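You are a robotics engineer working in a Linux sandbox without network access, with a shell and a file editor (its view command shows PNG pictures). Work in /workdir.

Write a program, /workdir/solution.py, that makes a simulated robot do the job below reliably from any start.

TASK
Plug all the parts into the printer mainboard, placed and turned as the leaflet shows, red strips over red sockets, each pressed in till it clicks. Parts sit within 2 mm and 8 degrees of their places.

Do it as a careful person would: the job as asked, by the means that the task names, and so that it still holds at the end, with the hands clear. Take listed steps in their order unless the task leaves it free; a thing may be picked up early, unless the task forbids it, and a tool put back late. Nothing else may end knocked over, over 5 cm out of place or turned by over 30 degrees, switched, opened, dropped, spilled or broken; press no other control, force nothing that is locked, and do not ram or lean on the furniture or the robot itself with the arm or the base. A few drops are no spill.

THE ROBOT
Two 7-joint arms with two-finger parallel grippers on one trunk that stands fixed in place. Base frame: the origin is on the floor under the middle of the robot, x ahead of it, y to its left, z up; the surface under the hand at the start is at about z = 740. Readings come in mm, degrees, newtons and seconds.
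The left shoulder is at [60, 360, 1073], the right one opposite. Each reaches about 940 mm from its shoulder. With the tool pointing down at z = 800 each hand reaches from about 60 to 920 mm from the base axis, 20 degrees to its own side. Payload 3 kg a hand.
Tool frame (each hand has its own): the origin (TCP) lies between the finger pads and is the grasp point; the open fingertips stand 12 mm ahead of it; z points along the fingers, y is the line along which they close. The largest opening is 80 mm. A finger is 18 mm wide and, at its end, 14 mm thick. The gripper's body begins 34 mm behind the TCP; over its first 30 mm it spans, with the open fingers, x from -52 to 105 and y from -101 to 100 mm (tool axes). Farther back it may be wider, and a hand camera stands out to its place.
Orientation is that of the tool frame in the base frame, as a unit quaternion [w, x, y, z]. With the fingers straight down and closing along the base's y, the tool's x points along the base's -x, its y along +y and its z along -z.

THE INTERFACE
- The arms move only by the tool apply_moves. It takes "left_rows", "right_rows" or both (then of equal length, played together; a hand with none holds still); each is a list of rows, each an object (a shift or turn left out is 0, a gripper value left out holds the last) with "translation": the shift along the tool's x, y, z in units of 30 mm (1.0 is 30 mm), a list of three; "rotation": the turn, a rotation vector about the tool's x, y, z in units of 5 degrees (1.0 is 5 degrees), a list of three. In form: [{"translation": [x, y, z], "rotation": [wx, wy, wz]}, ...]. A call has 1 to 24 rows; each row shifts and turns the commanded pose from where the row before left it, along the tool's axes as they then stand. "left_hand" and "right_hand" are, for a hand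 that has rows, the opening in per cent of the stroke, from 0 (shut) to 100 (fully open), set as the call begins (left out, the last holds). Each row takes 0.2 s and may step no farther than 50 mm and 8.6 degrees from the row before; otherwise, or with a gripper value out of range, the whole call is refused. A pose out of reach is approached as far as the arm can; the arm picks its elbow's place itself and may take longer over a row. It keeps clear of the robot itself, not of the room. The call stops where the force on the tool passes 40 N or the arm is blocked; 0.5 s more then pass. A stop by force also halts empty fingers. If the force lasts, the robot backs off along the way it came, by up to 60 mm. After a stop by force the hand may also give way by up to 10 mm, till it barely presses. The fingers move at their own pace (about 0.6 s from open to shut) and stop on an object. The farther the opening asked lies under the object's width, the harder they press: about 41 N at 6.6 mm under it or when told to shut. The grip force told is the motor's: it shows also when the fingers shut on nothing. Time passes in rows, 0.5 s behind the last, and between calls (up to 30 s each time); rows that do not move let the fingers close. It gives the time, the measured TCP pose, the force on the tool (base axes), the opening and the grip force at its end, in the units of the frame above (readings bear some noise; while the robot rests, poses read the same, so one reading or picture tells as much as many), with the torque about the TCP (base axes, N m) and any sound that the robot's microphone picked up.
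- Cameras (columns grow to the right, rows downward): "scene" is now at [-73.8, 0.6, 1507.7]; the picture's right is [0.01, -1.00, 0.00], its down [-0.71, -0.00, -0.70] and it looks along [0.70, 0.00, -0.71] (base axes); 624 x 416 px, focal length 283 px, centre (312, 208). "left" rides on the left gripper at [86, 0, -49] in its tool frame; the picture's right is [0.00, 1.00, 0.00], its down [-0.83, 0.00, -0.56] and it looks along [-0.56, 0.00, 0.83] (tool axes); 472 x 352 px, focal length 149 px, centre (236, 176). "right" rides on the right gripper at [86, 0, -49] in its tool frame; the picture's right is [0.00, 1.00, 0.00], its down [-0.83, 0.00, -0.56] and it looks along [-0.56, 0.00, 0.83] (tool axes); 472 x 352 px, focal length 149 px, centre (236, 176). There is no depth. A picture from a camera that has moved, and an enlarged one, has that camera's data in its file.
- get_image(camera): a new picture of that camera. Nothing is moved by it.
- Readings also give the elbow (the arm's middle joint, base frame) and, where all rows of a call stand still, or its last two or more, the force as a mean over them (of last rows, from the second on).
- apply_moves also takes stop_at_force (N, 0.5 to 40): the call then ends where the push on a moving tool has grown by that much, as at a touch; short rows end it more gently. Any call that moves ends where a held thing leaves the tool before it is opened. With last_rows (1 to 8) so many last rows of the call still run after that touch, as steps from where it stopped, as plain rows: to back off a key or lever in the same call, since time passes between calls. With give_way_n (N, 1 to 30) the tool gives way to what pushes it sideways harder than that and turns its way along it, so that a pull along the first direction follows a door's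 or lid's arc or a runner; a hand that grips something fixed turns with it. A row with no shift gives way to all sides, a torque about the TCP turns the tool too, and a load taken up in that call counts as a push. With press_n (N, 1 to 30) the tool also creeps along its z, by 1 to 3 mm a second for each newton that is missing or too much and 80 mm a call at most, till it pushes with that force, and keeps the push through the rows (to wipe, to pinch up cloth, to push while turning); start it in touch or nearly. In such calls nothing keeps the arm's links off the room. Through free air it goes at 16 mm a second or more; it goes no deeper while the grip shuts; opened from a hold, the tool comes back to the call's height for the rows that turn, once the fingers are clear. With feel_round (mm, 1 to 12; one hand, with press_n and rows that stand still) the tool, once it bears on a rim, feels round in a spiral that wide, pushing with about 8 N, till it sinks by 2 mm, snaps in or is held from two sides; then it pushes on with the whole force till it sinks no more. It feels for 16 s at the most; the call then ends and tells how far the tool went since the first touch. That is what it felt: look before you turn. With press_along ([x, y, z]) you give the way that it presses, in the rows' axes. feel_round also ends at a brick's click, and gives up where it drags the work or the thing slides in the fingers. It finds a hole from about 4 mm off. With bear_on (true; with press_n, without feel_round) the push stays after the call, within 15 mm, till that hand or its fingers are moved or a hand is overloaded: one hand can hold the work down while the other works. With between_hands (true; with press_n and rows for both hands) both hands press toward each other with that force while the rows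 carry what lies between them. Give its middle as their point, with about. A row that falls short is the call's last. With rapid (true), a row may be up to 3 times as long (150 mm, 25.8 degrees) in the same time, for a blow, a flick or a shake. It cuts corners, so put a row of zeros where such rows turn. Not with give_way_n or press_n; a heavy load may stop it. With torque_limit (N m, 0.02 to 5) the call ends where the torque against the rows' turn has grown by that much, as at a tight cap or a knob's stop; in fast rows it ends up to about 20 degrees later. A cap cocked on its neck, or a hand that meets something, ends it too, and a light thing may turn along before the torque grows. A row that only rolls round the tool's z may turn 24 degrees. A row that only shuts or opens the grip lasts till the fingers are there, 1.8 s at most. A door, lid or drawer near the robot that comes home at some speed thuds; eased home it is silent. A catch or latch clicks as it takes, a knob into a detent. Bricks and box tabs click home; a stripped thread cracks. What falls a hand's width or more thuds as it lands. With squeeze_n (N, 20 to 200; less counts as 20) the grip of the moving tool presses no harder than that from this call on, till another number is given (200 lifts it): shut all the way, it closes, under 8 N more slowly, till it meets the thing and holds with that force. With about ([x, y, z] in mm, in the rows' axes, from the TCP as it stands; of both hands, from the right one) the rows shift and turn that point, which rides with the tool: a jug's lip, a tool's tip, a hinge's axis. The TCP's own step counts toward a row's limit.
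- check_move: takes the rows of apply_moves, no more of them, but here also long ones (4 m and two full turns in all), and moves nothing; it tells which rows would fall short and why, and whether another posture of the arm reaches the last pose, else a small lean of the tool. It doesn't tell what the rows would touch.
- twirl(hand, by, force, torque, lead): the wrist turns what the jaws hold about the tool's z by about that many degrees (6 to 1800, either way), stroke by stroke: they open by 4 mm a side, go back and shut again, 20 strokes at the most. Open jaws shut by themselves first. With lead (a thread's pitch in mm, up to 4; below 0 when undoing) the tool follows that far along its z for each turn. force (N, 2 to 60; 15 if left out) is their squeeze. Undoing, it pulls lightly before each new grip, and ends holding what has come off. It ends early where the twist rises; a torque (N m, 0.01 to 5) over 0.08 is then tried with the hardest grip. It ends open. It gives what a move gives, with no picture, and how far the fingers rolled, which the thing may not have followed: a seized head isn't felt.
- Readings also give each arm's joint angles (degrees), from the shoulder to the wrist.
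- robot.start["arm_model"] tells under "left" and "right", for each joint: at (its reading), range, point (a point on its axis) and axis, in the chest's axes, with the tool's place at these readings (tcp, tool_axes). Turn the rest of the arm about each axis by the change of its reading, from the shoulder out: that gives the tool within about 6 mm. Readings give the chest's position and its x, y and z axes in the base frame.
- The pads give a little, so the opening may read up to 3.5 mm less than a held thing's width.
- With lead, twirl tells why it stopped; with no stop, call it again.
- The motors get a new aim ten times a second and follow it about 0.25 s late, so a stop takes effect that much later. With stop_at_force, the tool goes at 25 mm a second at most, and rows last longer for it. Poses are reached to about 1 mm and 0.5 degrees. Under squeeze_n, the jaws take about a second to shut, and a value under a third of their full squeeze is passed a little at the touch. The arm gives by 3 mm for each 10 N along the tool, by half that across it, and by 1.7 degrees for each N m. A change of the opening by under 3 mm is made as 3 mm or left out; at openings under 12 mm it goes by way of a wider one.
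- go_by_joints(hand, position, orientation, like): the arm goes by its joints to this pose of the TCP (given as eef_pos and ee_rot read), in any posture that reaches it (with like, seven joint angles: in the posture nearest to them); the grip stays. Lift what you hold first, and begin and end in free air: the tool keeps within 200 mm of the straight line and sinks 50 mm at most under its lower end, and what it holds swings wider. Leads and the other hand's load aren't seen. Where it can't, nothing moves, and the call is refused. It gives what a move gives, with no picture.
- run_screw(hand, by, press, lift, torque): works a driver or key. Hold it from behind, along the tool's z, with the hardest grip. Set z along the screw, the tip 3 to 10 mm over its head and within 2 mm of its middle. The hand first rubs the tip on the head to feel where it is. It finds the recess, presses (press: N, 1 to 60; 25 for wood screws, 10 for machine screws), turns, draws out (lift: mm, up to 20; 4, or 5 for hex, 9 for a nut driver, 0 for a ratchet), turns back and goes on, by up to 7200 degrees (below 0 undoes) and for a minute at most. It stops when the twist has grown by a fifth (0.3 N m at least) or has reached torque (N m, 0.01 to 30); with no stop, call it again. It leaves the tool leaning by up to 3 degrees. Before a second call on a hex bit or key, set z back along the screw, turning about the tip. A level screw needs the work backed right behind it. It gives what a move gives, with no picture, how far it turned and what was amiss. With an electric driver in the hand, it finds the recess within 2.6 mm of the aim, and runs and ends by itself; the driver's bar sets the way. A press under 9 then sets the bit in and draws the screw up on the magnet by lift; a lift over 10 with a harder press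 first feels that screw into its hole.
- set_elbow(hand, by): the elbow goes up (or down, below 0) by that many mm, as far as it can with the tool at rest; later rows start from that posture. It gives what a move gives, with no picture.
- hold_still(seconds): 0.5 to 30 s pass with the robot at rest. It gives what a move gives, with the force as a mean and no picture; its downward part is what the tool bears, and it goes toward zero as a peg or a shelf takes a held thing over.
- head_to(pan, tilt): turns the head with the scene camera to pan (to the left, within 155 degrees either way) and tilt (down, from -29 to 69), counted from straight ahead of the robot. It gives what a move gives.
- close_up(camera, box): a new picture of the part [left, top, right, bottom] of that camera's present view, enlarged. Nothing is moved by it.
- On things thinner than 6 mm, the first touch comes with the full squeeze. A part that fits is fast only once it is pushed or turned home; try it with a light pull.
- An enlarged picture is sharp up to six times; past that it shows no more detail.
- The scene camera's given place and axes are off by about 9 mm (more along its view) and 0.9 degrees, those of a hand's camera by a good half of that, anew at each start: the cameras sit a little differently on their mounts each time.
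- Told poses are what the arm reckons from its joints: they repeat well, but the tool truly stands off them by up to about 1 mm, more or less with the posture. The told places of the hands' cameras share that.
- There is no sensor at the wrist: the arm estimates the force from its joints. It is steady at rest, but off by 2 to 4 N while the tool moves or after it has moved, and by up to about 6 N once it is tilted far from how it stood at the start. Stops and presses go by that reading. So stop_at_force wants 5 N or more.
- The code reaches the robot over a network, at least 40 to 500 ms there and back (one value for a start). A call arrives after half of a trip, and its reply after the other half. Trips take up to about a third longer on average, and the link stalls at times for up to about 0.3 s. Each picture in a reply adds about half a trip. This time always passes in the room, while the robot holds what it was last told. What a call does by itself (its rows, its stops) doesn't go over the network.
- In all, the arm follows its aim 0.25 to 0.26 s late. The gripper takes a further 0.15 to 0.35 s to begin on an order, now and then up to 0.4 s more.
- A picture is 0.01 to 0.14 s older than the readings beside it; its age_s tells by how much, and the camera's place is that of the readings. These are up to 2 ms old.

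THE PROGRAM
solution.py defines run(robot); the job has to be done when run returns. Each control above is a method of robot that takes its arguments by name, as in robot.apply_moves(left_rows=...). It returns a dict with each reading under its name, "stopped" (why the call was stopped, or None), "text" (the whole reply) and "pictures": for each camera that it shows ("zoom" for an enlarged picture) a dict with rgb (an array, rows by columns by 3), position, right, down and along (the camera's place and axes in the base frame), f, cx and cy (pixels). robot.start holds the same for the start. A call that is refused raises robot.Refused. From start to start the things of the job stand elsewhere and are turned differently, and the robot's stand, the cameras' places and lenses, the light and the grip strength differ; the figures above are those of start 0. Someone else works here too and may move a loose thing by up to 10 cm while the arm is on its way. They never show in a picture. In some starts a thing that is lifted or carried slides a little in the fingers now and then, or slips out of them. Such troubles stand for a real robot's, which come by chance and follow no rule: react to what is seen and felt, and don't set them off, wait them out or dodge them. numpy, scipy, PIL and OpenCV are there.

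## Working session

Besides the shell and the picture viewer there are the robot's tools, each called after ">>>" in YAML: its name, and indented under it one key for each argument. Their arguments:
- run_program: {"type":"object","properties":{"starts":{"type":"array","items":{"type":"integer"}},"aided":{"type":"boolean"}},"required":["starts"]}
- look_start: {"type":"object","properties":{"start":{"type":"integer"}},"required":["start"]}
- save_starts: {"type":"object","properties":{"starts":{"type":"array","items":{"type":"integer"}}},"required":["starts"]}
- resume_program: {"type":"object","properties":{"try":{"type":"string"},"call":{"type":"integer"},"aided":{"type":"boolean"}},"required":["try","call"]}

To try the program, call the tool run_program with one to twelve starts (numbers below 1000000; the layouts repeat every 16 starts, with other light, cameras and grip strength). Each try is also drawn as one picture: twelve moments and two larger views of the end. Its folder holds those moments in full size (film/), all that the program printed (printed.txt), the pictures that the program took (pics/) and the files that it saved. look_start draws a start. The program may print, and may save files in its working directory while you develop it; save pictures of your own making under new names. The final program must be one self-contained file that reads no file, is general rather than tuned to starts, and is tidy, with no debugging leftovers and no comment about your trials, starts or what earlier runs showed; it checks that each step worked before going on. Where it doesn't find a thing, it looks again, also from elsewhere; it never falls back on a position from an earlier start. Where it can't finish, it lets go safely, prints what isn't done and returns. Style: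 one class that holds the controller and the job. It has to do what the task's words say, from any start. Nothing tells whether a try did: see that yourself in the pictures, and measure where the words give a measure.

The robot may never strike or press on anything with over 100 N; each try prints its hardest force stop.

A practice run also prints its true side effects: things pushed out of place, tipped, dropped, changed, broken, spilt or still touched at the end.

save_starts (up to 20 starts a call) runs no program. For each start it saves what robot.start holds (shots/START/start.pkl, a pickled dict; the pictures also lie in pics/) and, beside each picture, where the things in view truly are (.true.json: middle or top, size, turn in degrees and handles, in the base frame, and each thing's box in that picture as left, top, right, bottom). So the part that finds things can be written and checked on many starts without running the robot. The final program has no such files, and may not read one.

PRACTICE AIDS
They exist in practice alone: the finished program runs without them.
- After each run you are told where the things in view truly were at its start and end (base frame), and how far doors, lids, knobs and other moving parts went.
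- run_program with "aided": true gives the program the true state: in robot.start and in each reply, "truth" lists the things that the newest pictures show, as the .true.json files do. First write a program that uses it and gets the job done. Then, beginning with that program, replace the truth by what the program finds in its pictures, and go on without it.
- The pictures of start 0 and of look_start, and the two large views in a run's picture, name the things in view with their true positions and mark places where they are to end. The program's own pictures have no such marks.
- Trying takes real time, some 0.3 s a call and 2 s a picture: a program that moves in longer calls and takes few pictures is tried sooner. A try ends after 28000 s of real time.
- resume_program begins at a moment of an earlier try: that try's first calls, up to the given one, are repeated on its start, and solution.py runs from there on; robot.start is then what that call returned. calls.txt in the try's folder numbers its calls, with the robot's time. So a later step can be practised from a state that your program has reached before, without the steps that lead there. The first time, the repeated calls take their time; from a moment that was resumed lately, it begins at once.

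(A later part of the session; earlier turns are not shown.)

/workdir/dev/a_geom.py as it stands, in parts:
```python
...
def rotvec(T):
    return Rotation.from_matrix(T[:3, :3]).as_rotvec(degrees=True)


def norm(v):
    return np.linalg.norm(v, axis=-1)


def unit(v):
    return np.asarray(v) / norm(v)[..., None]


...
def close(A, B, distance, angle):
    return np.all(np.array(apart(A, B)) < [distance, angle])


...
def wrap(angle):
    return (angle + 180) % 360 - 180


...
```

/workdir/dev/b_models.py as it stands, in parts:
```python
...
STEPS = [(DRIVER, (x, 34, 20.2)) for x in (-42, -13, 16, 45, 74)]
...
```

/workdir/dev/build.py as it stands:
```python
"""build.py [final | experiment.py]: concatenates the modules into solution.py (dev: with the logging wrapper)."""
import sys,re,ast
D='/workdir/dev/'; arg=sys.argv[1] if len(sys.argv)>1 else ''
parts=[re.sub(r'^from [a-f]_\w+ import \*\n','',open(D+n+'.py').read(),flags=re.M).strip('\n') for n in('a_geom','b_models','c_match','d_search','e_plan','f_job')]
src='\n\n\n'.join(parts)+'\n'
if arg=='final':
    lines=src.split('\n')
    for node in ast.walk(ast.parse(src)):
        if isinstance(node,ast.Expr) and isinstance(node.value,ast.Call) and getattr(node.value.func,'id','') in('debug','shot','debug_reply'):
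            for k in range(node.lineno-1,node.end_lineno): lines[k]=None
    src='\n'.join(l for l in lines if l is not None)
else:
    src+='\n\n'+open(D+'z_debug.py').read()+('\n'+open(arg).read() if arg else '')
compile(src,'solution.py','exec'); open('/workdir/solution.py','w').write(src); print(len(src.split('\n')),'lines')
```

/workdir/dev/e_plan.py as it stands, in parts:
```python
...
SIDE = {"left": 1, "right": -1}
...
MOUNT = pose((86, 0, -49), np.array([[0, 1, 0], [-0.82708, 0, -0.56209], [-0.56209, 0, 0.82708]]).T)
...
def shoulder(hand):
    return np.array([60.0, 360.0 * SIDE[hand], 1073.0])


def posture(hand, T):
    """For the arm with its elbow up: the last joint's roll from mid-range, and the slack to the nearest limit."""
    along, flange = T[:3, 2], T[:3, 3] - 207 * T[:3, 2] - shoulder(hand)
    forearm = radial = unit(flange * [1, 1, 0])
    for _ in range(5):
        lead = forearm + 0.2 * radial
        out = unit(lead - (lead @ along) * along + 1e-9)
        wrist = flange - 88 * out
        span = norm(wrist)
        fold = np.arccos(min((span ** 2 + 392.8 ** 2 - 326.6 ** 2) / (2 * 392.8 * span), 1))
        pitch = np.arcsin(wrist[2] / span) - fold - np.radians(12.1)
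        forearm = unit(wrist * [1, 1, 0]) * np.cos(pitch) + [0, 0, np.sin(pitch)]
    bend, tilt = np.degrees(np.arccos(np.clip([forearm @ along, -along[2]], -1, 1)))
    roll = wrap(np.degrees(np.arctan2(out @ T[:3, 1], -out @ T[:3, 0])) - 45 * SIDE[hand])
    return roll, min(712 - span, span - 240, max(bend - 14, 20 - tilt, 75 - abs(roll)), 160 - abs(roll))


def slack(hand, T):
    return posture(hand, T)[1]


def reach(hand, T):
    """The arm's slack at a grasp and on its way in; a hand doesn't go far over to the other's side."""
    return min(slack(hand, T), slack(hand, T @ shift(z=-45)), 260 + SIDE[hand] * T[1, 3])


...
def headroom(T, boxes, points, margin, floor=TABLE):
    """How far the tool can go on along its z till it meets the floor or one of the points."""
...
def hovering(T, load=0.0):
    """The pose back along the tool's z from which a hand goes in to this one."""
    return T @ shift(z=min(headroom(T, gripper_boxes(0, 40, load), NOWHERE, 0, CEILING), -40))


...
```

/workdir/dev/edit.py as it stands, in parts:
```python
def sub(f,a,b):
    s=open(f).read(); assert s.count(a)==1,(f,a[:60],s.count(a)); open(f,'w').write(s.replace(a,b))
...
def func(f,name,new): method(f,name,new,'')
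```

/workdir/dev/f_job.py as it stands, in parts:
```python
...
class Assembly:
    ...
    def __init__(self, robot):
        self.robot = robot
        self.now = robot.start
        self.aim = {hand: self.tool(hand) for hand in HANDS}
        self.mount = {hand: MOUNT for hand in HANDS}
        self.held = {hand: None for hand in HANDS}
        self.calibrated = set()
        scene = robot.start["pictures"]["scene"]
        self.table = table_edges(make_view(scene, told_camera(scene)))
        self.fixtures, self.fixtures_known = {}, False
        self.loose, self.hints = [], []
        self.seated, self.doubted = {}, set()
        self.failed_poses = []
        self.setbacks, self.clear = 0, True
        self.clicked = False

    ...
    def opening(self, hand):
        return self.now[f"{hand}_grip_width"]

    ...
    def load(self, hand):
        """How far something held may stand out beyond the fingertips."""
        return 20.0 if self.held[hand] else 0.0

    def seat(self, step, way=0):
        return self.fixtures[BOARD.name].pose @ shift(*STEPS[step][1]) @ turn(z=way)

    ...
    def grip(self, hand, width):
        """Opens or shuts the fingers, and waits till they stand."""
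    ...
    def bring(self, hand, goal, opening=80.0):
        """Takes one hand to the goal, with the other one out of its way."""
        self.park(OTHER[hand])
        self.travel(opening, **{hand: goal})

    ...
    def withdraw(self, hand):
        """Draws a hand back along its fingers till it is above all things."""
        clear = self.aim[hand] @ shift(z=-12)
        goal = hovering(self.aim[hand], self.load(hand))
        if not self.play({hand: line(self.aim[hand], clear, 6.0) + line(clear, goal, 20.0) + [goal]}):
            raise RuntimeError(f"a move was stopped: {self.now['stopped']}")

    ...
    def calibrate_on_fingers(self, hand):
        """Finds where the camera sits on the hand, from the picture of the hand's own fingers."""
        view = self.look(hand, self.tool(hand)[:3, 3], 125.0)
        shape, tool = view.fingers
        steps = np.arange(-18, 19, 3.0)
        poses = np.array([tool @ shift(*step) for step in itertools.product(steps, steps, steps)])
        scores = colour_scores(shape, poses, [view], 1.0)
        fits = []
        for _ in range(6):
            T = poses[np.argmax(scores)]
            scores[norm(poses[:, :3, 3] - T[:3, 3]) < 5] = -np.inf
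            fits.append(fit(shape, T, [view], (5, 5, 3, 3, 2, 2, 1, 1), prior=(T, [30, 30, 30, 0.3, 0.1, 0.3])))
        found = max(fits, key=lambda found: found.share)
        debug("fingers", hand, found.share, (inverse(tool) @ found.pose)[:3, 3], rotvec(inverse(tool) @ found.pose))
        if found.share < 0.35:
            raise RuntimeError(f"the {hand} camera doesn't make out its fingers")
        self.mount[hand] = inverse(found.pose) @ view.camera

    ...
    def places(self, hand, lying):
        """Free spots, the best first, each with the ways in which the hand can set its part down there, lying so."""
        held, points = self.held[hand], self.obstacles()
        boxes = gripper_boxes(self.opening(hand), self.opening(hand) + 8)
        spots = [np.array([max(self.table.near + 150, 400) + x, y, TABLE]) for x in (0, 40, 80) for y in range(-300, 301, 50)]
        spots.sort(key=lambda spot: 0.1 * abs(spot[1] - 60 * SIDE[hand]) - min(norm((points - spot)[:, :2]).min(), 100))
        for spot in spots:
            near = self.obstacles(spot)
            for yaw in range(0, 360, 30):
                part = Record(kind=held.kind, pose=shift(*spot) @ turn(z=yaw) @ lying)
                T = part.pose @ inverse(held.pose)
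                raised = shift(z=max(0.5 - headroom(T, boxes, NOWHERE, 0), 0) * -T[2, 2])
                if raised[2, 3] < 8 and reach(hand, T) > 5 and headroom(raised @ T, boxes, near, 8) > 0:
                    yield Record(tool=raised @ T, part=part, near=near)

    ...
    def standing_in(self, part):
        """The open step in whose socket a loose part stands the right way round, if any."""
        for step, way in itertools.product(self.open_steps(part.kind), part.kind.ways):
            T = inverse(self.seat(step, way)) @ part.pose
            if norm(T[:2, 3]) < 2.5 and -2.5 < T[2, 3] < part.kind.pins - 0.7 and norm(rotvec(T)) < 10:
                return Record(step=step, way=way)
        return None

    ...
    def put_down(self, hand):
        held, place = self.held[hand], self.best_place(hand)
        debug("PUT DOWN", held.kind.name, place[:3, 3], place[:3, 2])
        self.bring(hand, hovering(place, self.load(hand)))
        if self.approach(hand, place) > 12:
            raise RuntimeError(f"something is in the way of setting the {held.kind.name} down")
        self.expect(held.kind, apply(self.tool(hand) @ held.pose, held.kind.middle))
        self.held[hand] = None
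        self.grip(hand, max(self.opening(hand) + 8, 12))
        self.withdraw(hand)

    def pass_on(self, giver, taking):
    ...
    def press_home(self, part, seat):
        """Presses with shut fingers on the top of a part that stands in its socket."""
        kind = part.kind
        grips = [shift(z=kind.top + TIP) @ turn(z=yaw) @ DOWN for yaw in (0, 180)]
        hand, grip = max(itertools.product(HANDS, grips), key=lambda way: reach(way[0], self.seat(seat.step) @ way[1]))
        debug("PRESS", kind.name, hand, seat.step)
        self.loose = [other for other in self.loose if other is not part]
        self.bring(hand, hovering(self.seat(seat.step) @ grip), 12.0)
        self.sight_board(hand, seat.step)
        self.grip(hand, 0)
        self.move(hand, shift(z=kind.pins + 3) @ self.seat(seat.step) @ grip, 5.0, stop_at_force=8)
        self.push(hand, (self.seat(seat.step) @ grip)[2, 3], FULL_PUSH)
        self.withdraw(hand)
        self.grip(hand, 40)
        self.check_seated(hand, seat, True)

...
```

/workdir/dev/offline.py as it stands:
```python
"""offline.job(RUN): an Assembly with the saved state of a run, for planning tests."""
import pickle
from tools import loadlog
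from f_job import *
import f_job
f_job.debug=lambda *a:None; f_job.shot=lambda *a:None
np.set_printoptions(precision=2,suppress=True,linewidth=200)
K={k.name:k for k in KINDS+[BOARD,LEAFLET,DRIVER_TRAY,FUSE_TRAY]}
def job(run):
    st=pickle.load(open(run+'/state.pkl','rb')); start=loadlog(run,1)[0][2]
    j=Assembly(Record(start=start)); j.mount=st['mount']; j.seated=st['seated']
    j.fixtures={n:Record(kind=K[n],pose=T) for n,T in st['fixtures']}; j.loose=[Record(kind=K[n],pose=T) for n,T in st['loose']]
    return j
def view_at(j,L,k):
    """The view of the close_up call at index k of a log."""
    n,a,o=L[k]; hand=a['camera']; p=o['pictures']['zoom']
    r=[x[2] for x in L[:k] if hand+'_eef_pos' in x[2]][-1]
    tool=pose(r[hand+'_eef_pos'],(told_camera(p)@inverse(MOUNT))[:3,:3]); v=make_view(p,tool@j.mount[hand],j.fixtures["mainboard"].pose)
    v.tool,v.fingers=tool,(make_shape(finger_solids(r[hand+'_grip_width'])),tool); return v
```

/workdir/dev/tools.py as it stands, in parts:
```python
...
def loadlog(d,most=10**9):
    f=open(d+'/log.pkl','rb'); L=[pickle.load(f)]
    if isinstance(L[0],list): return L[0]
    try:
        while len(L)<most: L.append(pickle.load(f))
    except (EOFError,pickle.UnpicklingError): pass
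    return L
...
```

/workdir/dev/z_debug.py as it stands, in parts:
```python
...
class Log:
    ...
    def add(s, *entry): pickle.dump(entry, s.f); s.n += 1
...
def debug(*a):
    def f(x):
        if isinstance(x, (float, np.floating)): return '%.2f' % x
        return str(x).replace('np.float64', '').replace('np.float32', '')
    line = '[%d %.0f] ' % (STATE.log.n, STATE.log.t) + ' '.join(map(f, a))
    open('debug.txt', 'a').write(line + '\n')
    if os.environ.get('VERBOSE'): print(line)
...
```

View /tmp/m.png

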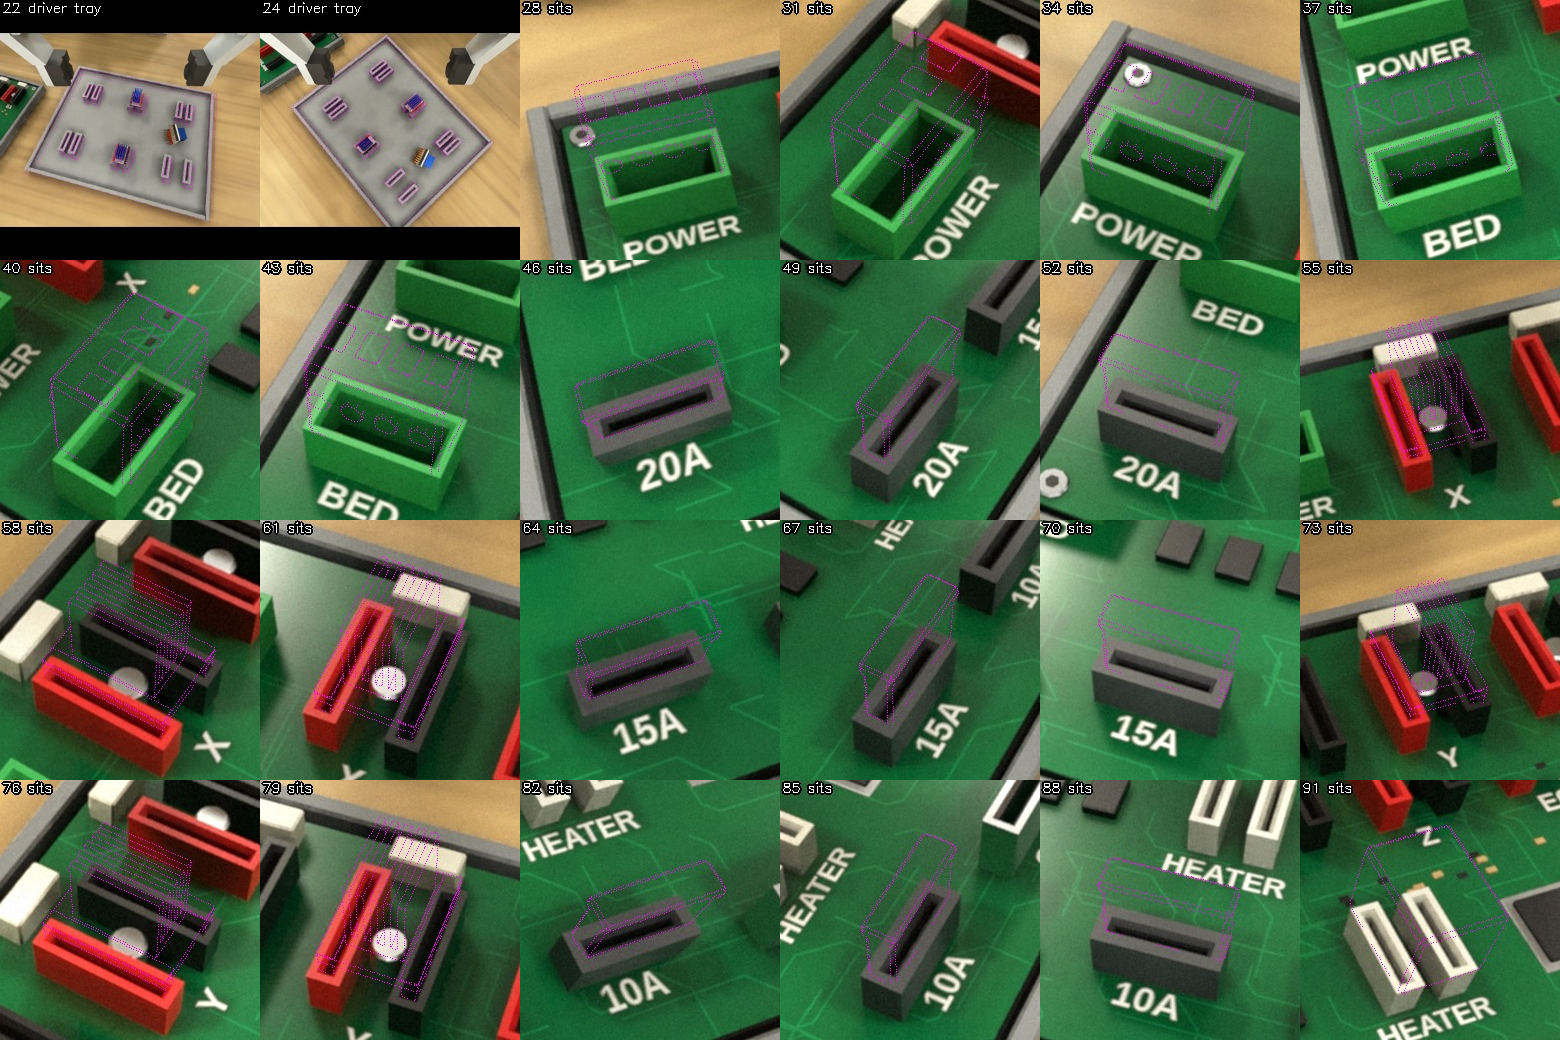

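```bash
cd /workdir && cat dev/pics.py && python3 dev/pics.py runs/019_start82 2-14 2>&1 | tail -3
```

```text
"""pics.py RUN call...: montage of the pictures taken at/just before these call numbers -> /tmp/m.png"""
import sys; from tools import *
L=loadlog(sys.argv[1]); ims=[]
for a in sys.argv[2:]:
    lo,hi=(map(int,a.split('-')) if '-' in a else (int(a),int(a)))
    for k in range(lo-1,hi):
        if L[k][0]=='close_up':
            im=np.ascontiguousarray(L[k][2]['pictures']['zoom']['rgb'][::-1,::-1,::-1]); cv2.putText(im,'%d %s'%(k+1,L[k][1]['camera']),(3,16),0,.55,(255,0,255),2); ims.append(im)
if len(ims)>6: ims=[cv2.resize(i,None,fx=.75,fy=.75,interpolation=cv2.INTER_AREA) for i in ims]
montage(ims[:16],4 if len(ims)>6 else 3,'/tmp/m.png')
```

View /tmp/m.png

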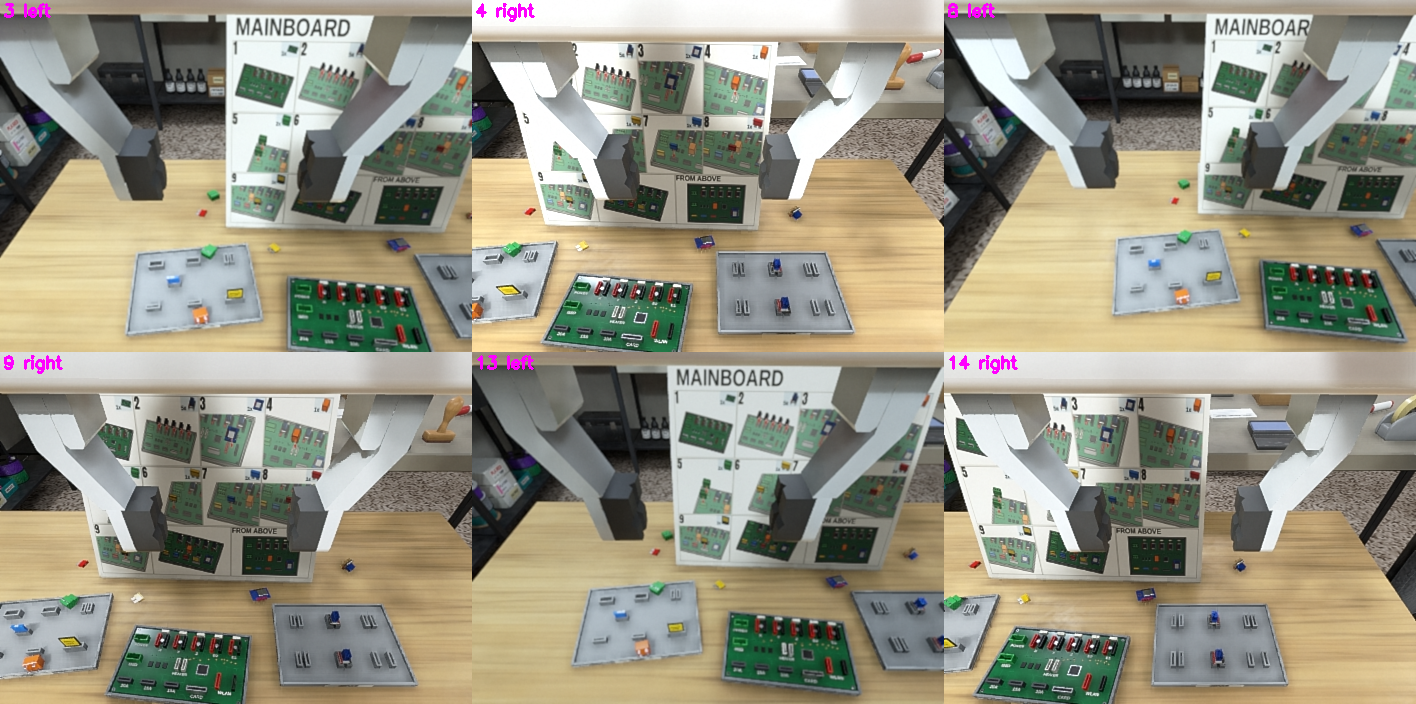

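```bash
cd /workdir && cat dev/d_search.py
```

```text
from b_models import *
from c_match import *
# ---------------------------------------------------------------- finding shapes by their colours

# Ranges of hue, saturation and value, and how much a match counts.
COLOURS = {
    "red": ((343, 372), (0.45, 2), (0.12, 2), 1.0),
    "orange": ((13, 35), (0.62, 2), (0.15, 2), 1.0),
    "yellow": ((39, 66), (0.63, 2), (0.20, 2), 1.0),
    "gold": ((28, 62), (0.56, 2), (0.15, 2), 0.3),
    "green": ((88, 150), (0.30, 2), (0.10, 2), 1.0),
    "board": ((95, 175), (0.25, 2), (0.08, 2), 1.0),
    "dark": ((110, 175), (0.35, 2), (0.05, 0.55), 1.0),
    "pale": ((85, 165), (0.15, 0.55), (0.30, 2), 1.0),
    "blue": ((190, 250), (0.36, 2), (0.08, 2), 1.0),
    "black": (None, (-1, 0.60), (-1, 0.30), 1.0),
    "grey": (None, (-1, 0.24), (0.25, 2), 0.7),
    "metal": (None, (-1, 0.28), (-1, 2), 0.7),
}
COLOUR_NAMES = list(COLOURS)
ALIKE = {"gold": ("yellow", "orange"), "green": ("mark",)}


def sphere_points(count):
    z = 1 - (2 * np.arange(count) + 1) / count
    angle = np.arange(count) * np.pi * (3 - np.sqrt(5))
    return np.c_[np.sqrt(1 - z ** 2) * np.cos(angle), np.sqrt(1 - z ** 2) * np.sin(angle), z]


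DIRECTIONS = sphere_points(200)


def colour_maps(view):
    """For each colour, how surely each pixel has it; on the board, only what is brighter than it counts as green."""
    if "colours" not in view.cache:
        smooth = cv2.GaussianBlur(view.rgb, (0, 0), 0.7) / 255
        hue, saturation, value = cv2.split(cv2.cvtColor(np.clip(smooth, 0, 1), cv2.COLOR_RGB2HSV))

        def within(x, span, soft):
            return np.clip(0.5 + np.minimum(x - span[0], span[1] - x) / soft, 0, 1)

        maps = []
        for hues, saturations, values, _ in COLOURS.values():
            sure = within(saturation, saturations, 0.12) * within(value, values, 0.1)
            if hues:
                sure *= within(wrap(hue - np.mean(hues)) + np.mean(hues), hues, 6)
            maps.append(sure)
        black = maps[COLOUR_NAMES.index("black")]
        black[:] = np.maximum(black, within(value, (-1, 0.17), 0.06))
        if view.board is not None:
            green = maps[COLOUR_NAMES.index("green")]
            rows, columns = np.nonzero(green)
            flat = apply(inverse(view.board), on_level(view, np.c_[columns, rows], TABLE + 12))[:, :2]
            on_board = tuple(np.c_[rows, columns][np.all(np.abs(flat) < BOARD.half + 4, 1)].T)
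            if len(on_board[0]):
                green[on_board] *= within(value[on_board], (1.5 * np.median(value[on_board]), 2), 0.06)
        view.cache["colours"] = np.array(maps, np.float32)
    return view.cache["colours"]


def colour_map(view, colour):
    return colour_maps(view)[COLOUR_NAMES.index(colour)]


def evidence(view, blur, doubt):
    """For each colour, what it says for a pose that a pixel should have it; a common colour says little."""
    key = ("evidence", blur, doubt)
    if key not in view.cache:
        layers = []
        for sure, (*_, weight) in zip(colour_maps(view), COLOURS.values()):
            layer = weight * (sure * (1 - sure.mean()) - doubt * (1 - sure))
            layers.append(cv2.copyMakeBorder(cv2.GaussianBlur(layer, (0, 0), blur), 1, 1, 1, 1, cv2.BORDER_CONSTANT))
        view.cache[key] = np.array(layers)
    return view.cache[key]


def surface(shape, count=700):
    """Points on the shape's skin with their colours, and the area each shows toward each direction."""
    if not hasattr(shape, "skin"):
        random = np.random.default_rng(0)
        triangles, faces = [], []
        for cloud, own in zip(shape.clouds, shape.ranges):
            hull = ConvexHull(cloud)
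            triangles.append(cloud[hull.simplices])
            faces.append(own.start + np.argmax(hull.equations[:, :3] @ shape.planes[own, :3].T, 1))
        triangles, faces = np.vstack(triangles), np.concatenate(faces)
        areas = norm(np.cross(triangles[:, 1] - triangles[:, 0], triangles[:, 2] - triangles[:, 0])) / 2
        chosen = np.searchsorted(np.cumsum(areas), (np.arange(2 * count) + 0.5) / (2 * count) * areas.sum())
        points = np.einsum("nk,nkc->nc", random.dirichlet([1, 1, 1], len(chosen)), triangles[chosen])
        normals = shape.planes[faces[chosen], :3]
        shown = np.maximum(DIRECTIONS @ normals.T, 0) * areas.sum() / len(chosen)
        for own in shape.ranges:
            height = (points + 0.003 * normals) @ shape.planes[own, :3].T + shape.planes[own, 3]
            for row, slope in zip(shown, DIRECTIONS @ shape.planes[own, :3].T + 1e-9):
                row *= (-height[:, slope < 0] / slope[slope < 0]).max(1, initial=0) >= (
                    -height[:, slope > 0] / slope[slope > 0]).min(1)
        keep = shown.mean(0) > 0.15 * shown.mean()
        colours = np.array([COLOUR_NAMES.index(name.split()[0]) for name in shape.colours[faces[chosen]]])
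        shape.skin = Record(points=points[keep].astype(np.float32), colours=colours[keep],
                            shown=shown[:, keep].astype(np.float32), middle=points.mean(0))
    return shape.skin


def shown_areas(skin, poses, view):
    toward = view.camera[:3, 3] - poses[:, :3, :3] @ skin.middle - poses[:, :3, 3]
    return skin.shown[np.argmax(np.einsum("kij,ki->kj", poses[:, :3, :3], toward) @ DIRECTIONS.T, 1)]


def colour_scores(shape, poses, views, blur):
    """For each pose, the area in mm2 that has the expected colours less the area that has not."""
    skin = surface(shape)
    total = np.zeros(len(poses))
    for view in views:
        to_pixels = (view.lens @ (inverse(view.camera) @ poses)[:, :3]).astype(np.float32)
        distance = norm(apply(poses[0], skin.middle) - view.camera[:3, 3])
        layers = evidence(view, max(0.5 * round(2 * blur * view.lens[0, 0] / distance), 0.5), shape.doubt)
        for chunk in np.array_split(np.arange(len(poses)), 1 + len(poses) // 400):
            q = to_pixels[chunk, :, :3] @ skin.points.T + to_pixels[chunk, :, 3:]
            depth = np.maximum(q[:, 2], 1)
            u = np.clip(q[:, 0] / depth + 1.5, 0, layers.shape[2] - 1).astype(int)
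            v = np.clip(q[:, 1] / depth + 1.5, 0, layers.shape[1] - 1).astype(int)
            total[chunk] += (layers[skin.colours, v, u] * shown_areas(skin, poses[chunk], view)).sum(1)
    return total / len(views)


def climb(shape, T, views, spread, blur, rounds=8, tries=80):
    """A random search round the pose for the best colour score; spread is in base axes."""
    random = np.random.default_rng(0)
    middle, spread = surface(shape).middle, np.array(spread, float)
    for k in range(rounds):
        steps = random.normal(size=(tries, 6)) * spread * 0.78 ** k
        steps[0] = 0
        poses = np.tile(np.eye(4), (tries, 1, 1))
        poses[:, :3, :3] = Rotation.from_rotvec(steps[:, 3:], degrees=True).as_matrix() @ T[:3, :3]
        poses[:, :3, 3] = apply(T, middle) + steps[:, :3] - poses[:, :3, :3] @ middle
        step = steps[np.argsort(-colour_scores(shape, poses, views, blur))[:tries // 12]].mean(0)
        axes = turn(*step[3:])[:3, :3] @ T[:3, :3]
        T = pose(apply(T, middle) + step[:3] - axes @ middle, axes)
    return T, colour_scores(shape, T[None], views, blur)[0]


def patches(mask, least):
    """The pixels of each connected patch, the largest first."""
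    count, labels, stats, _ = cv2.connectedComponentsWithStats(mask.astype(np.uint8))
    found = []
    for k in np.argsort(-stats[1:, 4]) + 1:
        left, top, width, height, area = stats[k]
        if area >= least:
            found.append(np.argwhere(labels[top:top + height, left:left + width] == k)[:, ::-1] + [left, top])
    return found


def all_turns():
    turns = [Rotation.align_vectors([[0, 0, 1]], [up])[0] for up in sphere_points(130)]
    yaws = Rotation.from_euler("z", np.arange(0, 360, 18)[:, None], degrees=True)
    return np.vstack([(yaws * tilt).as_matrix() for tilt in turns])


TURNS = all_turns()


def search(kind, colour, centre, views, keep):
    """Likely poses of a part whose colour is seen round the centre: lying in each of its ways, or turned anyhow."""
    skin = surface(kind.shape)
    main = skin.colours == COLOUR_NAMES.index(colour)
    lying = [np.array([(turn(z=yaw) @ rest)[:3, :3] for yaw in range(0, 360, 10)]) for rest in kind.rests]
    found = []
    for turns, count, tilt in [(TURNS, keep, 9)] + [(turns, 2, 0) for turns in lying]:
        poses = np.tile(np.eye(4), (len(turns), 1, 1))
        poses[:, :3, :3], poses[:, :3, 3] = turns, centre
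        areas = sum(shown_areas(skin, poses, view)[:, main] for view in views) + 1e-6
        poses[:, :3, 3] -= np.einsum("kij,kj->ki", turns, areas @ skin.points[main] / areas.sum(1, keepdims=True))
        scores = colour_scores(kind.shape, poses, views, 1.0)
        for _ in range(count):
            best = np.argmax(scores)
            scores[np.einsum("kij,ij->k", turns, turns[best]) > 1 + 2 * np.cos(np.radians(40))] = -np.inf
            found.append(climb(kind.shape, poses[best], views, [1.5] * 3 + [tilt, tilt, 9], 0.6, rounds=7, tries=60))
    return [T for T, _ in sorted(found, key=lambda entry: -entry[1])[:keep]]


def search_standing(fixture, views, middle, reach, yaws):
    """The poses on the table, within reach of the middle, where a fixture's colours agree best."""
    steps = np.arange(-reach, reach + 1, 20.0)
    spots = np.array([(middle[0] + x, middle[1] + y, TABLE) for x in steps[np.abs(steps) < 330] for y in steps])
    poses = np.array([turn(z=yaw) for yaw in yaws]).repeat(len(spots), 0)
    poses[:, :3, 3] = np.tile(spots, (len(yaws), 1))
    scores = colour_scores(fixture.whole, poses, views, 8.0)
    found = []
    for _ in range(3):
        best = poses[np.argmax(scores)]
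        scores[norm(poses[:, :3, 3] - best[:3, 3]) < 70] = -np.inf
        found.append(climb(fixture.whole, best, views, [8, 8, 0, 0, 0, 4], 2.0))
    return [T for T, _ in sorted(found, key=lambda entry: -entry[1])]


def fit_standing(fixture, T, views, scales, others=(), play=0.5):
    """Fits a fixture that stands level on the table, give or take the play in mm and degrees."""
    level = pose([*T[:2, 3], TABLE], turn(z=heading(T[:, 0]))[:3, :3])
    return fit(fixture.shape, T, views, scales, others, (level, [20, 20, 2 * play, play / 3, play / 3, 10]))


def rate(kind, T, views, scales, others, prior=None, floor=TABLE):
    """Fits a part, and rates the result by its edges and by its colours."""
    found = fit(kind.shape, T, views, scales, others, prior)
    found.kind, found.colours = kind, colour_scores(kind.shape, found.pose[None], views, 0.3)[0]
    sunk = max(floor - 1.5 - apply(found.pose, kind.shape.corners)[:, 2].min(), 0)
    found.merit = found.share * (found.length + 0.5 * max(found.colours, 0)) / (1 + sunk / 5)
    return found


def best_of(fits):
    return max(fits, key=lambda found: found.merit)


def recognise(kind, guesses, views, others):
    """The best fit of a kind of part from these guesses, and from the poses that look much like the best."""
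    rough = sorted((rate(kind, T, views, (4, 3, 2), others) for T in guesses), key=lambda found: -found.merit)
    rough = rough[:2] + [rate(kind, rough[0].pose @ twin, views, (4, 3, 2), others) for twin in kind.twins]
    rough.sort(key=lambda found: -found.merit)
    return best_of(rate(kind, found.pose, views, (2, 2, 1, 1), others) for found in rough[:3])


def fit_held(kind, guesses, views, others):
    """The best fit of a part that may have slid or swung between the fingers; all is in the tool's frame."""
    def tried(T, scales):
        found = rate(kind, T, views, scales, others, (T, [4, 0.5, 4, 1.5, 8, 1.5]), -np.inf)
        found.merit = found.share * found.length
        return found

    best = best_of(tried(T, scales) for T in guesses for scales in ((2, 2, 1, 1), (4, 3, 2, 2, 1, 1)))
    start = best.pose
    near = [(x, 0, 0) for x in (-2.5, 2.5)] + [(0, z, 0) for z in (-2.5, 2.5)] + [(0, 0, swing) for swing in (-10, 10)]
    far = itertools.product((-5, 0, 5), (-4, 0, 4, 8), (-40, -20, 0, 20, 40))
    for slides, lead in ((near, 1.05), (far, 1.3)):
        best.merit *= lead
        rough = [tried(shift(x, 0, z) @ turn(y=swing) @ start, (4, 3, 2)) for x, z, swing in slides]
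        rough.sort(key=lambda found: -found.merit)
        best = best_of([best] + [tried(found.pose, (2, 2, 1, 1)) for found in rough[:2]])
        if best.share > 0.5:
            break
    return best


def passes_for(name, colour):
    """Whether a face of this name may look like this colour; all but a tray's floor may lie in deep shade."""
    return "floor" not in name if colour == "black" else bool({*name.split()} & {colour, *ALIKE.get(colour, ())})


def colour_spots(view, colour, things):
    """Patches of a colour that none of the known things accounts for: their middles and sizes in mm2.

    A black patch has to be much darker than all round it.
    """
    per_mm = view.lens[0, 0] / norm(on_level(view, np.array(view.rgb.shape[1::-1]) / 2, TABLE) - view.camera[:3, 3])
    mask = colour_map(view, colour) > 0.5
    if colour == "black":
        value = cv2.GaussianBlur(view.rgb.max(2), (0, 0), 0.7)
        mask &= value < 0.6 * cv2.morphologyEx(value, cv2.MORPH_CLOSE, np.ones((2 * int(20 * per_mm) + 1,) * 2))
    mask = cv2.morphologyEx(mask.astype(np.uint8), cv2.MORPH_CLOSE, np.ones((3, 3)))
    pixels = np.argwhere(mask)[:, ::-1].astype(float)
    covered = np.zeros_like(mask)
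    for thing in things:
        face = cast(thing.kind.whole, thing.pose, view, pixels)[0]
        alike = np.array([passes_for(name, colour) or thing.kind is LEAFLET for name in thing.kind.whole.colours])
        covered[tuple(pixels[(face >= 0) & alike[face], ::-1].astype(int).T)] = 1
    if colour == "black":
        covered[tuple(pixels[cast(*view.fingers, view, pixels)[0] >= 0, ::-1].astype(int).T)] = 1
    covered = cv2.dilate(covered, np.ones((2 * int(2.5 * per_mm) + 1,) * 2, np.uint8))
    spots = []
    for patch in patches(mask > covered, 8):
        point = on_level(view, patch.mean(0), TABLE + 10)
        area = len(patch) * (apply(inverse(view.camera), point)[2] / view.lens[0, 0]) ** 2
        if (50 if colour == "black" else 20) < area < 1500:
            spots.append(Record(colour=colour, point=point, area=area, eye=view.camera[:3, 3], ray=sight(view, patch.mean(0))))
    return spots


def crossing(spots):
    """The point nearest to the lines of sight to these spots, drawn lightly to the height of a lying part."""
    across = [np.eye(3) - np.outer(spot.ray, spot.ray) for spot in spots] + [np.diag([0, 0, 0.01])]
    through = [spot.eye for spot in spots] + [spots[0].point]
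    return np.linalg.solve(sum(across), sum(A @ point for A, point in zip(across, through)))


def table_edges(view):
    """The near edge (x) and the right and left ones (y) of the table, from a picture that shows them."""
    xs, ys = np.arange(540, 0, -5.0), np.arange(-900, 901, 5.0)
    grid = project(view, np.stack(np.broadcast_arrays(xs[:, None], ys, TABLE), -1)).astype(np.float32)
    rgb = cv2.remap(cv2.GaussianBlur(view.rgb, (0, 0), 1), grid, None, cv2.INTER_LINEAR)
    tint = rgb / (rgb.sum(2, keepdims=True) + 1)
    wood = norm(tint - np.median(tint[:20, np.abs(ys) < 300], (0, 1))) < 0.045
    rows = np.argmax(np.cumsum(wood[:, np.abs(ys) < 420].mean(1) - 0.7))
    across = np.cumsum(wood[:rows + 1].mean(0) - 0.4)
    return Record(near=xs[rows], right=ys[np.argmin(across)], left=ys[np.argmax(across)])
```

```bash
cd /workdir/dev && cat edit.py && PYTHONPATH=. python3 - <<'E'
from edit import *
func('e_plan.py','posture','''def posture(hand, T):
    """For the arm with its elbow up: the last joint's roll from mid-range, and the slack to the nearest limit."""
    along, flange = T[:3, 2], T[:3, 3] - 207 * T[:3, 2] - shoulder(hand)
    forearm = radial = unit(flange * [1, 1, 0])
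    pitches = []
    for _ in range(5):
        lead = forearm + 0.2 * radial
        out = unit(lead - (lead @ along) * along + 1e-9)
        wrist = flange - 88 * out
        span = norm(wrist)
        fold = np.arccos(min((span ** 2 + 392.8 ** 2 - 326.6 ** 2) / (2 * 392.8 * span), 1))
        pitches.append(np.arcsin(wrist[2] / span) - fold - np.radians(12.1))
        forearm = unit(wrist * [1, 1, 0]) * np.cos(pitches[-1]) + [0, 0, np.sin(pitches[-1])]
    bend, tilt = np.degrees(np.arccos(np.clip([forearm @ along, -along[2]], -1, 1)))
    backward = np.degrees(np.arctan2(along[2], along @ radial) - pitches[0])
    sideways = np.degrees(np.arcsin(min(abs(np.cross(radial, along)[2]), 1)))
    roll = wrap(np.degrees(np.arctan2(out @ T[:3, 1], -out @ T[:3, 0])) - 45 * SIDE[hand])
    return roll, min(712 - span, span - 240, 160 - abs(roll), max(bend - 14, 20 - tilt, 75 - abs(roll)),
                     max(wrap(18 - backward), sideways - 30))
''')
f='f_job.py'
sub(f,'''                if raised[2, 3] < 8 and reach(hand, T) > 5 and headroom(raised @ T, boxes, near, 8) > 0:
''','''                if (raised[2, 3] < 8 and reach(hand, T) > 5 and headroom(raised @ T, boxes, near, 8) > 0
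                        and not any(close(T, U, 120, 25) for U in self.failed_places)):
''')
sub(f,'''        self.failed_poses = []
''','''        self.failed_poses, self.failed_places = [], []
        self.presses = [0] * len(STEPS)
''')
sub(f,'''        self.bring(hand, hovering(place, self.load(hand)))
''','''        self.failed_places.append(place)
        self.bring(hand, hovering(place, self.load(hand)))
''')
sub(f,'''        self.held[hand] = None
        self.grip(hand, max(self.opening(hand) + 8, 12))
        self.withdraw(hand)
''','''        self.held[hand], self.failed_places = None, []
        self.grip(hand, max(self.opening(hand) + 8, 12))
        self.withdraw(hand)
''')
sub(f,'''        """The open step in whose socket a loose part stands the right way round, if any."""
''','''        """The open step in whose socket a loose part stands the right way round, unless pressing hasn't helped."""
''')
sub(f,'''            if norm(T[:2, 3]) < 2.5 and -2.5 < T[2, 3] < part.kind.pins - 0.7 and norm(rotvec(T)) < 10:
''','''            if (norm(T[:2, 3]) < 2.5 and -2.5 < T[2, 3] < part.kind.pins - 0.7 and norm(rotvec(T)) < 10
                    and self.presses[step] < 3):
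''')
sub(f,'''        debug("PRESS", kind.name, hand, seat.step)
''','''        debug("PRESS", kind.name, hand, seat.step)
        self.presses[seat.step] += 1
''')
sub(f,'''        self.held[hand] = None
        self.grip(hand, max(self.opening(hand) + 6, 12))
''','''        self.held[hand], self.presses[seat.step] = None, 0
        self.grip(hand, max(self.opening(hand) + 6, 12))
''')
sub(f,'''        for _ in range(6):
            T = poses[np.argmax(scores)]
''','''        while len(fits) < (6 if any(found.share > 0.44 for found in fits) else 24):
            T = poses[np.argmax(scores)]
''')
E
cat > /tmp/b.py <<'E'
import sys,glob,pickle,re,collections; sys.path.insert(0,'/workdir/dev')
from tools import *
from f_job import *
import f_job
np.set_printoptions(precision=1, suppress=True, linewidth=200)
rows=pickle.load(open('/tmp/poses.pkl','rb'))
seen=set()
for d,k,h,T,q,e,m in rows:
    if (slack(h,T)<0 or q[5]<-12) and (d,k//25) not in seen and not (d=='019_start85' and k>380):
        seen.add((d,k//25)); print(d,k,h,T[:3,3],T[:3,2].round(2)*10,q[3:],'slack %.0f'%(slack(h,T)))
import offline
f_job.debug=print
L=loadlog('/workdir/runs/019_start82',15); j=offline.job('/workdir/runs/019_start82')
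for k in (3,8):
    j.mount['right']=MOUNT; v=offline.view_at(j,L,k); v.board=None
    j.look=lambda *a:v
    try: j.calibrate_on_fingers('right')
    except RuntimeError as e: print(e)
E
python3 /tmp/b.py 2>&1 | cut -c1-200 | head -50
```

```text
def sub(f,a,b):
    s=open(f).read(); assert s.count(a)==1,(f,a[:60],s.count(a)); open(f,'w').write(s.replace(a,b))
def method(f,name,new,indent='    '):
    """Replaces a whole def (method or function) by new text."""
    import ast
    s=open(f).read(); L=s.split('\n')
    n=[n for n in ast.walk(ast.parse(s)) if isinstance(n,ast.FunctionDef) and n.name==name and n.col_offset==len(indent)]; assert len(n)==1,name
    L[n[0].lineno-1:n[0].end_lineno+(not new)]=new.strip('\n').split('\n') if new else []; open(f,'w').write('\n'.join(L))
def func(f,name,new): method(f,name,new,'')
016_start56 414 right [617.7 -71.5 802.3] [ -0.1   0.1 -10. ] [107.9  22.6  37.5 103.5] slack -2
016_start56 427 right [618.2 -71.5 781.2] [ -0.1   0.1 -10. ] [107.9   1.6  33.3 116.9] slack -2
016_start56 450 right [618.3 -71.2 775.4] [ -0.1   0.1 -10. ] [107.7  -0.1  32.8 118. ] slack -2
016_start56 475 right [615.9 -72.1 780.9] [ -0.    0.1 -10. ] [108.8  -1.4  32.3 118.5] slack -2
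016_start56 502 right [616.1 -72.  780.9] [ -0.    0.1 -10. ] [108.7  -0.8  32.5 118.1] slack -2
016_start56 526 right [616.4 -71.6 782.6] [ -0.    0.1 -10. ] [108.6  -1.   32.7 117.7] slack -2
016_start56 550 right [616.4 -71.5 778.5] [ -0.    0.1 -10. ] [108.5  -1.   32.3 117.7] slack -2
016_start56 575 right [616.5 -71.7 776.2] [ -0.1   0.1 -10. ] [108.   -2.   32.9 118.2] slack -1
016_start56 600 right [616.6 -71.4 775.7] [ -0.1   0.1 -10. ] [107.9  -2.   32.9 118.2] slack -1
016_start56 625 right [616.6 -72.7 775.6] [ -0.    0.1 -10. ] [108.4  -1.9  32.2 118.3] slack -2
016_start56 650 right [617.2 -72.5 815.2] [ -0.1   0.  -10. ] [109.1   9.9  36.7 110.8] slack -2
016_start56 675 right [615.9 -72.2 778.4] [ -0.    0.1 -10. ] [108.6  -1.9  32.3 118.3] slack -2
016_start56 700 right [616.9 -72.9 822.1] [ -0.   -0.1 -10. ] [109.4   7.7  37.1 112.4] slack -3
016_start67 344 right [ 812.8 -186.8  774.1] [-1.6  3.1 -9.4] [  43.1   -6.6   70.  -107.9] slack -1
016_start67 600 left [441.1 273.1 802.8] [-1.7  3.7 -9.1] [ 144.   -35.6   43.5 -197.6] slack -3
016_start67 821 left [346.1  82.1 824.9] [ 5.3 -3.  -8. ] [ 152.2 -150.4   20.   -21.6] slack -18
016_start67 825 left [383.1  60.1 771.7] [ 5.3 -3.  -8. ] [ 143.1 -152.4   25.6  -24.4] slack -19
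016_start69 355 right [797.   -7.  825.6] [ 5.1  1.3 -8.5] [  76.2  -45.1   18.8 -137.2] slack -0
016_start69 536 left [495.   48.9 826.1] [ 5.8 -0.1 -8.1] [141.  -39.5 -14.1 -87.5] slack 1
016_start69 943 left [886.1 316.9 803.1] [ 5.1 -1.4 -8.5] [  70.5  -48.6   20.  -170. ] slack -2
016_start69 954 left [875.2 320.5 826.3] [ 5.1 -1.4 -8.5] [  76.   -48.2   20.2 -169. ] slack -3
017_start70 1514 left [413.3  45.7 823.9] [ 2.  -3.5 -9.2] [151.8  31.8 -13.5 -53. ] slack 4
017_start75 919 left [572.6   5.9 869.9] [ 3.5 -8.4 -4.2] [ 133.   -11.1  -23.6 -116.9] slack 10
017_start75 930 left [572.3   6.4 869.7] [ 3.5 -8.4 -4.2] [126.5 -49.4 -31.2 -68.9] slack 10
017_start81 355 right [370.1 -84.2 828.4] [ 2.7  4.  -8.8] [165.   11.8 -28.3 107.9] slack -10
019_start82 459 right [365.7 -68.8 824.1] [ 3.5  2.  -9.1] [162.2  16.7 -20.2   5.5] slack -2
019_start82 591 left [708.8 223.3 784.8] [ 0.9 -0.6 -9.9] [ 102.7  -32.1   32.8 -183.4] slack -1
019_start85 365 left [476.7 200.2 828.2] [ 5.9  0.  -8.1] [ 160.9   -3.6  -32.5 -136.3] slack -14
019_start85 375 left [501.4 198.1 800.1] [ 5.8  0.1 -8.1] [ 154.8   -2.2  -32.9 -137.2] slack -14
019_start87 403 right [371.9 -79.8 829.2] [ 2.5  3.9 -8.9] [164.1  10.6 -24.7 110.2] slack -7
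019_start88 894 left [400.   66.8 825. ] [ 3.5 -2.1 -9.1] [ 140.8 -117.9    3.   -62.9] slack -0
019_start88 900 left [426.5  52.6 754.9] [ 3.5 -2.  -9.1] [ 130.6 -128.1    9.1  -55.2] slack -6
fingers right 0.5177070791827614 [-6.79  3.68 -0.4 ] [-0.11  0.    0.03]
fingers right 0.5584899378861737 [-6.77  3.69 -0.41] [-0.08  0.    0.01]
```

```bash
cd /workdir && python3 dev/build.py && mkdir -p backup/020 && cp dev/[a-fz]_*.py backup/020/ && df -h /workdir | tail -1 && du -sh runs
```

```text
2016 lines
/dev/vda        252G   15G   67G  18% /
11G	runs
```

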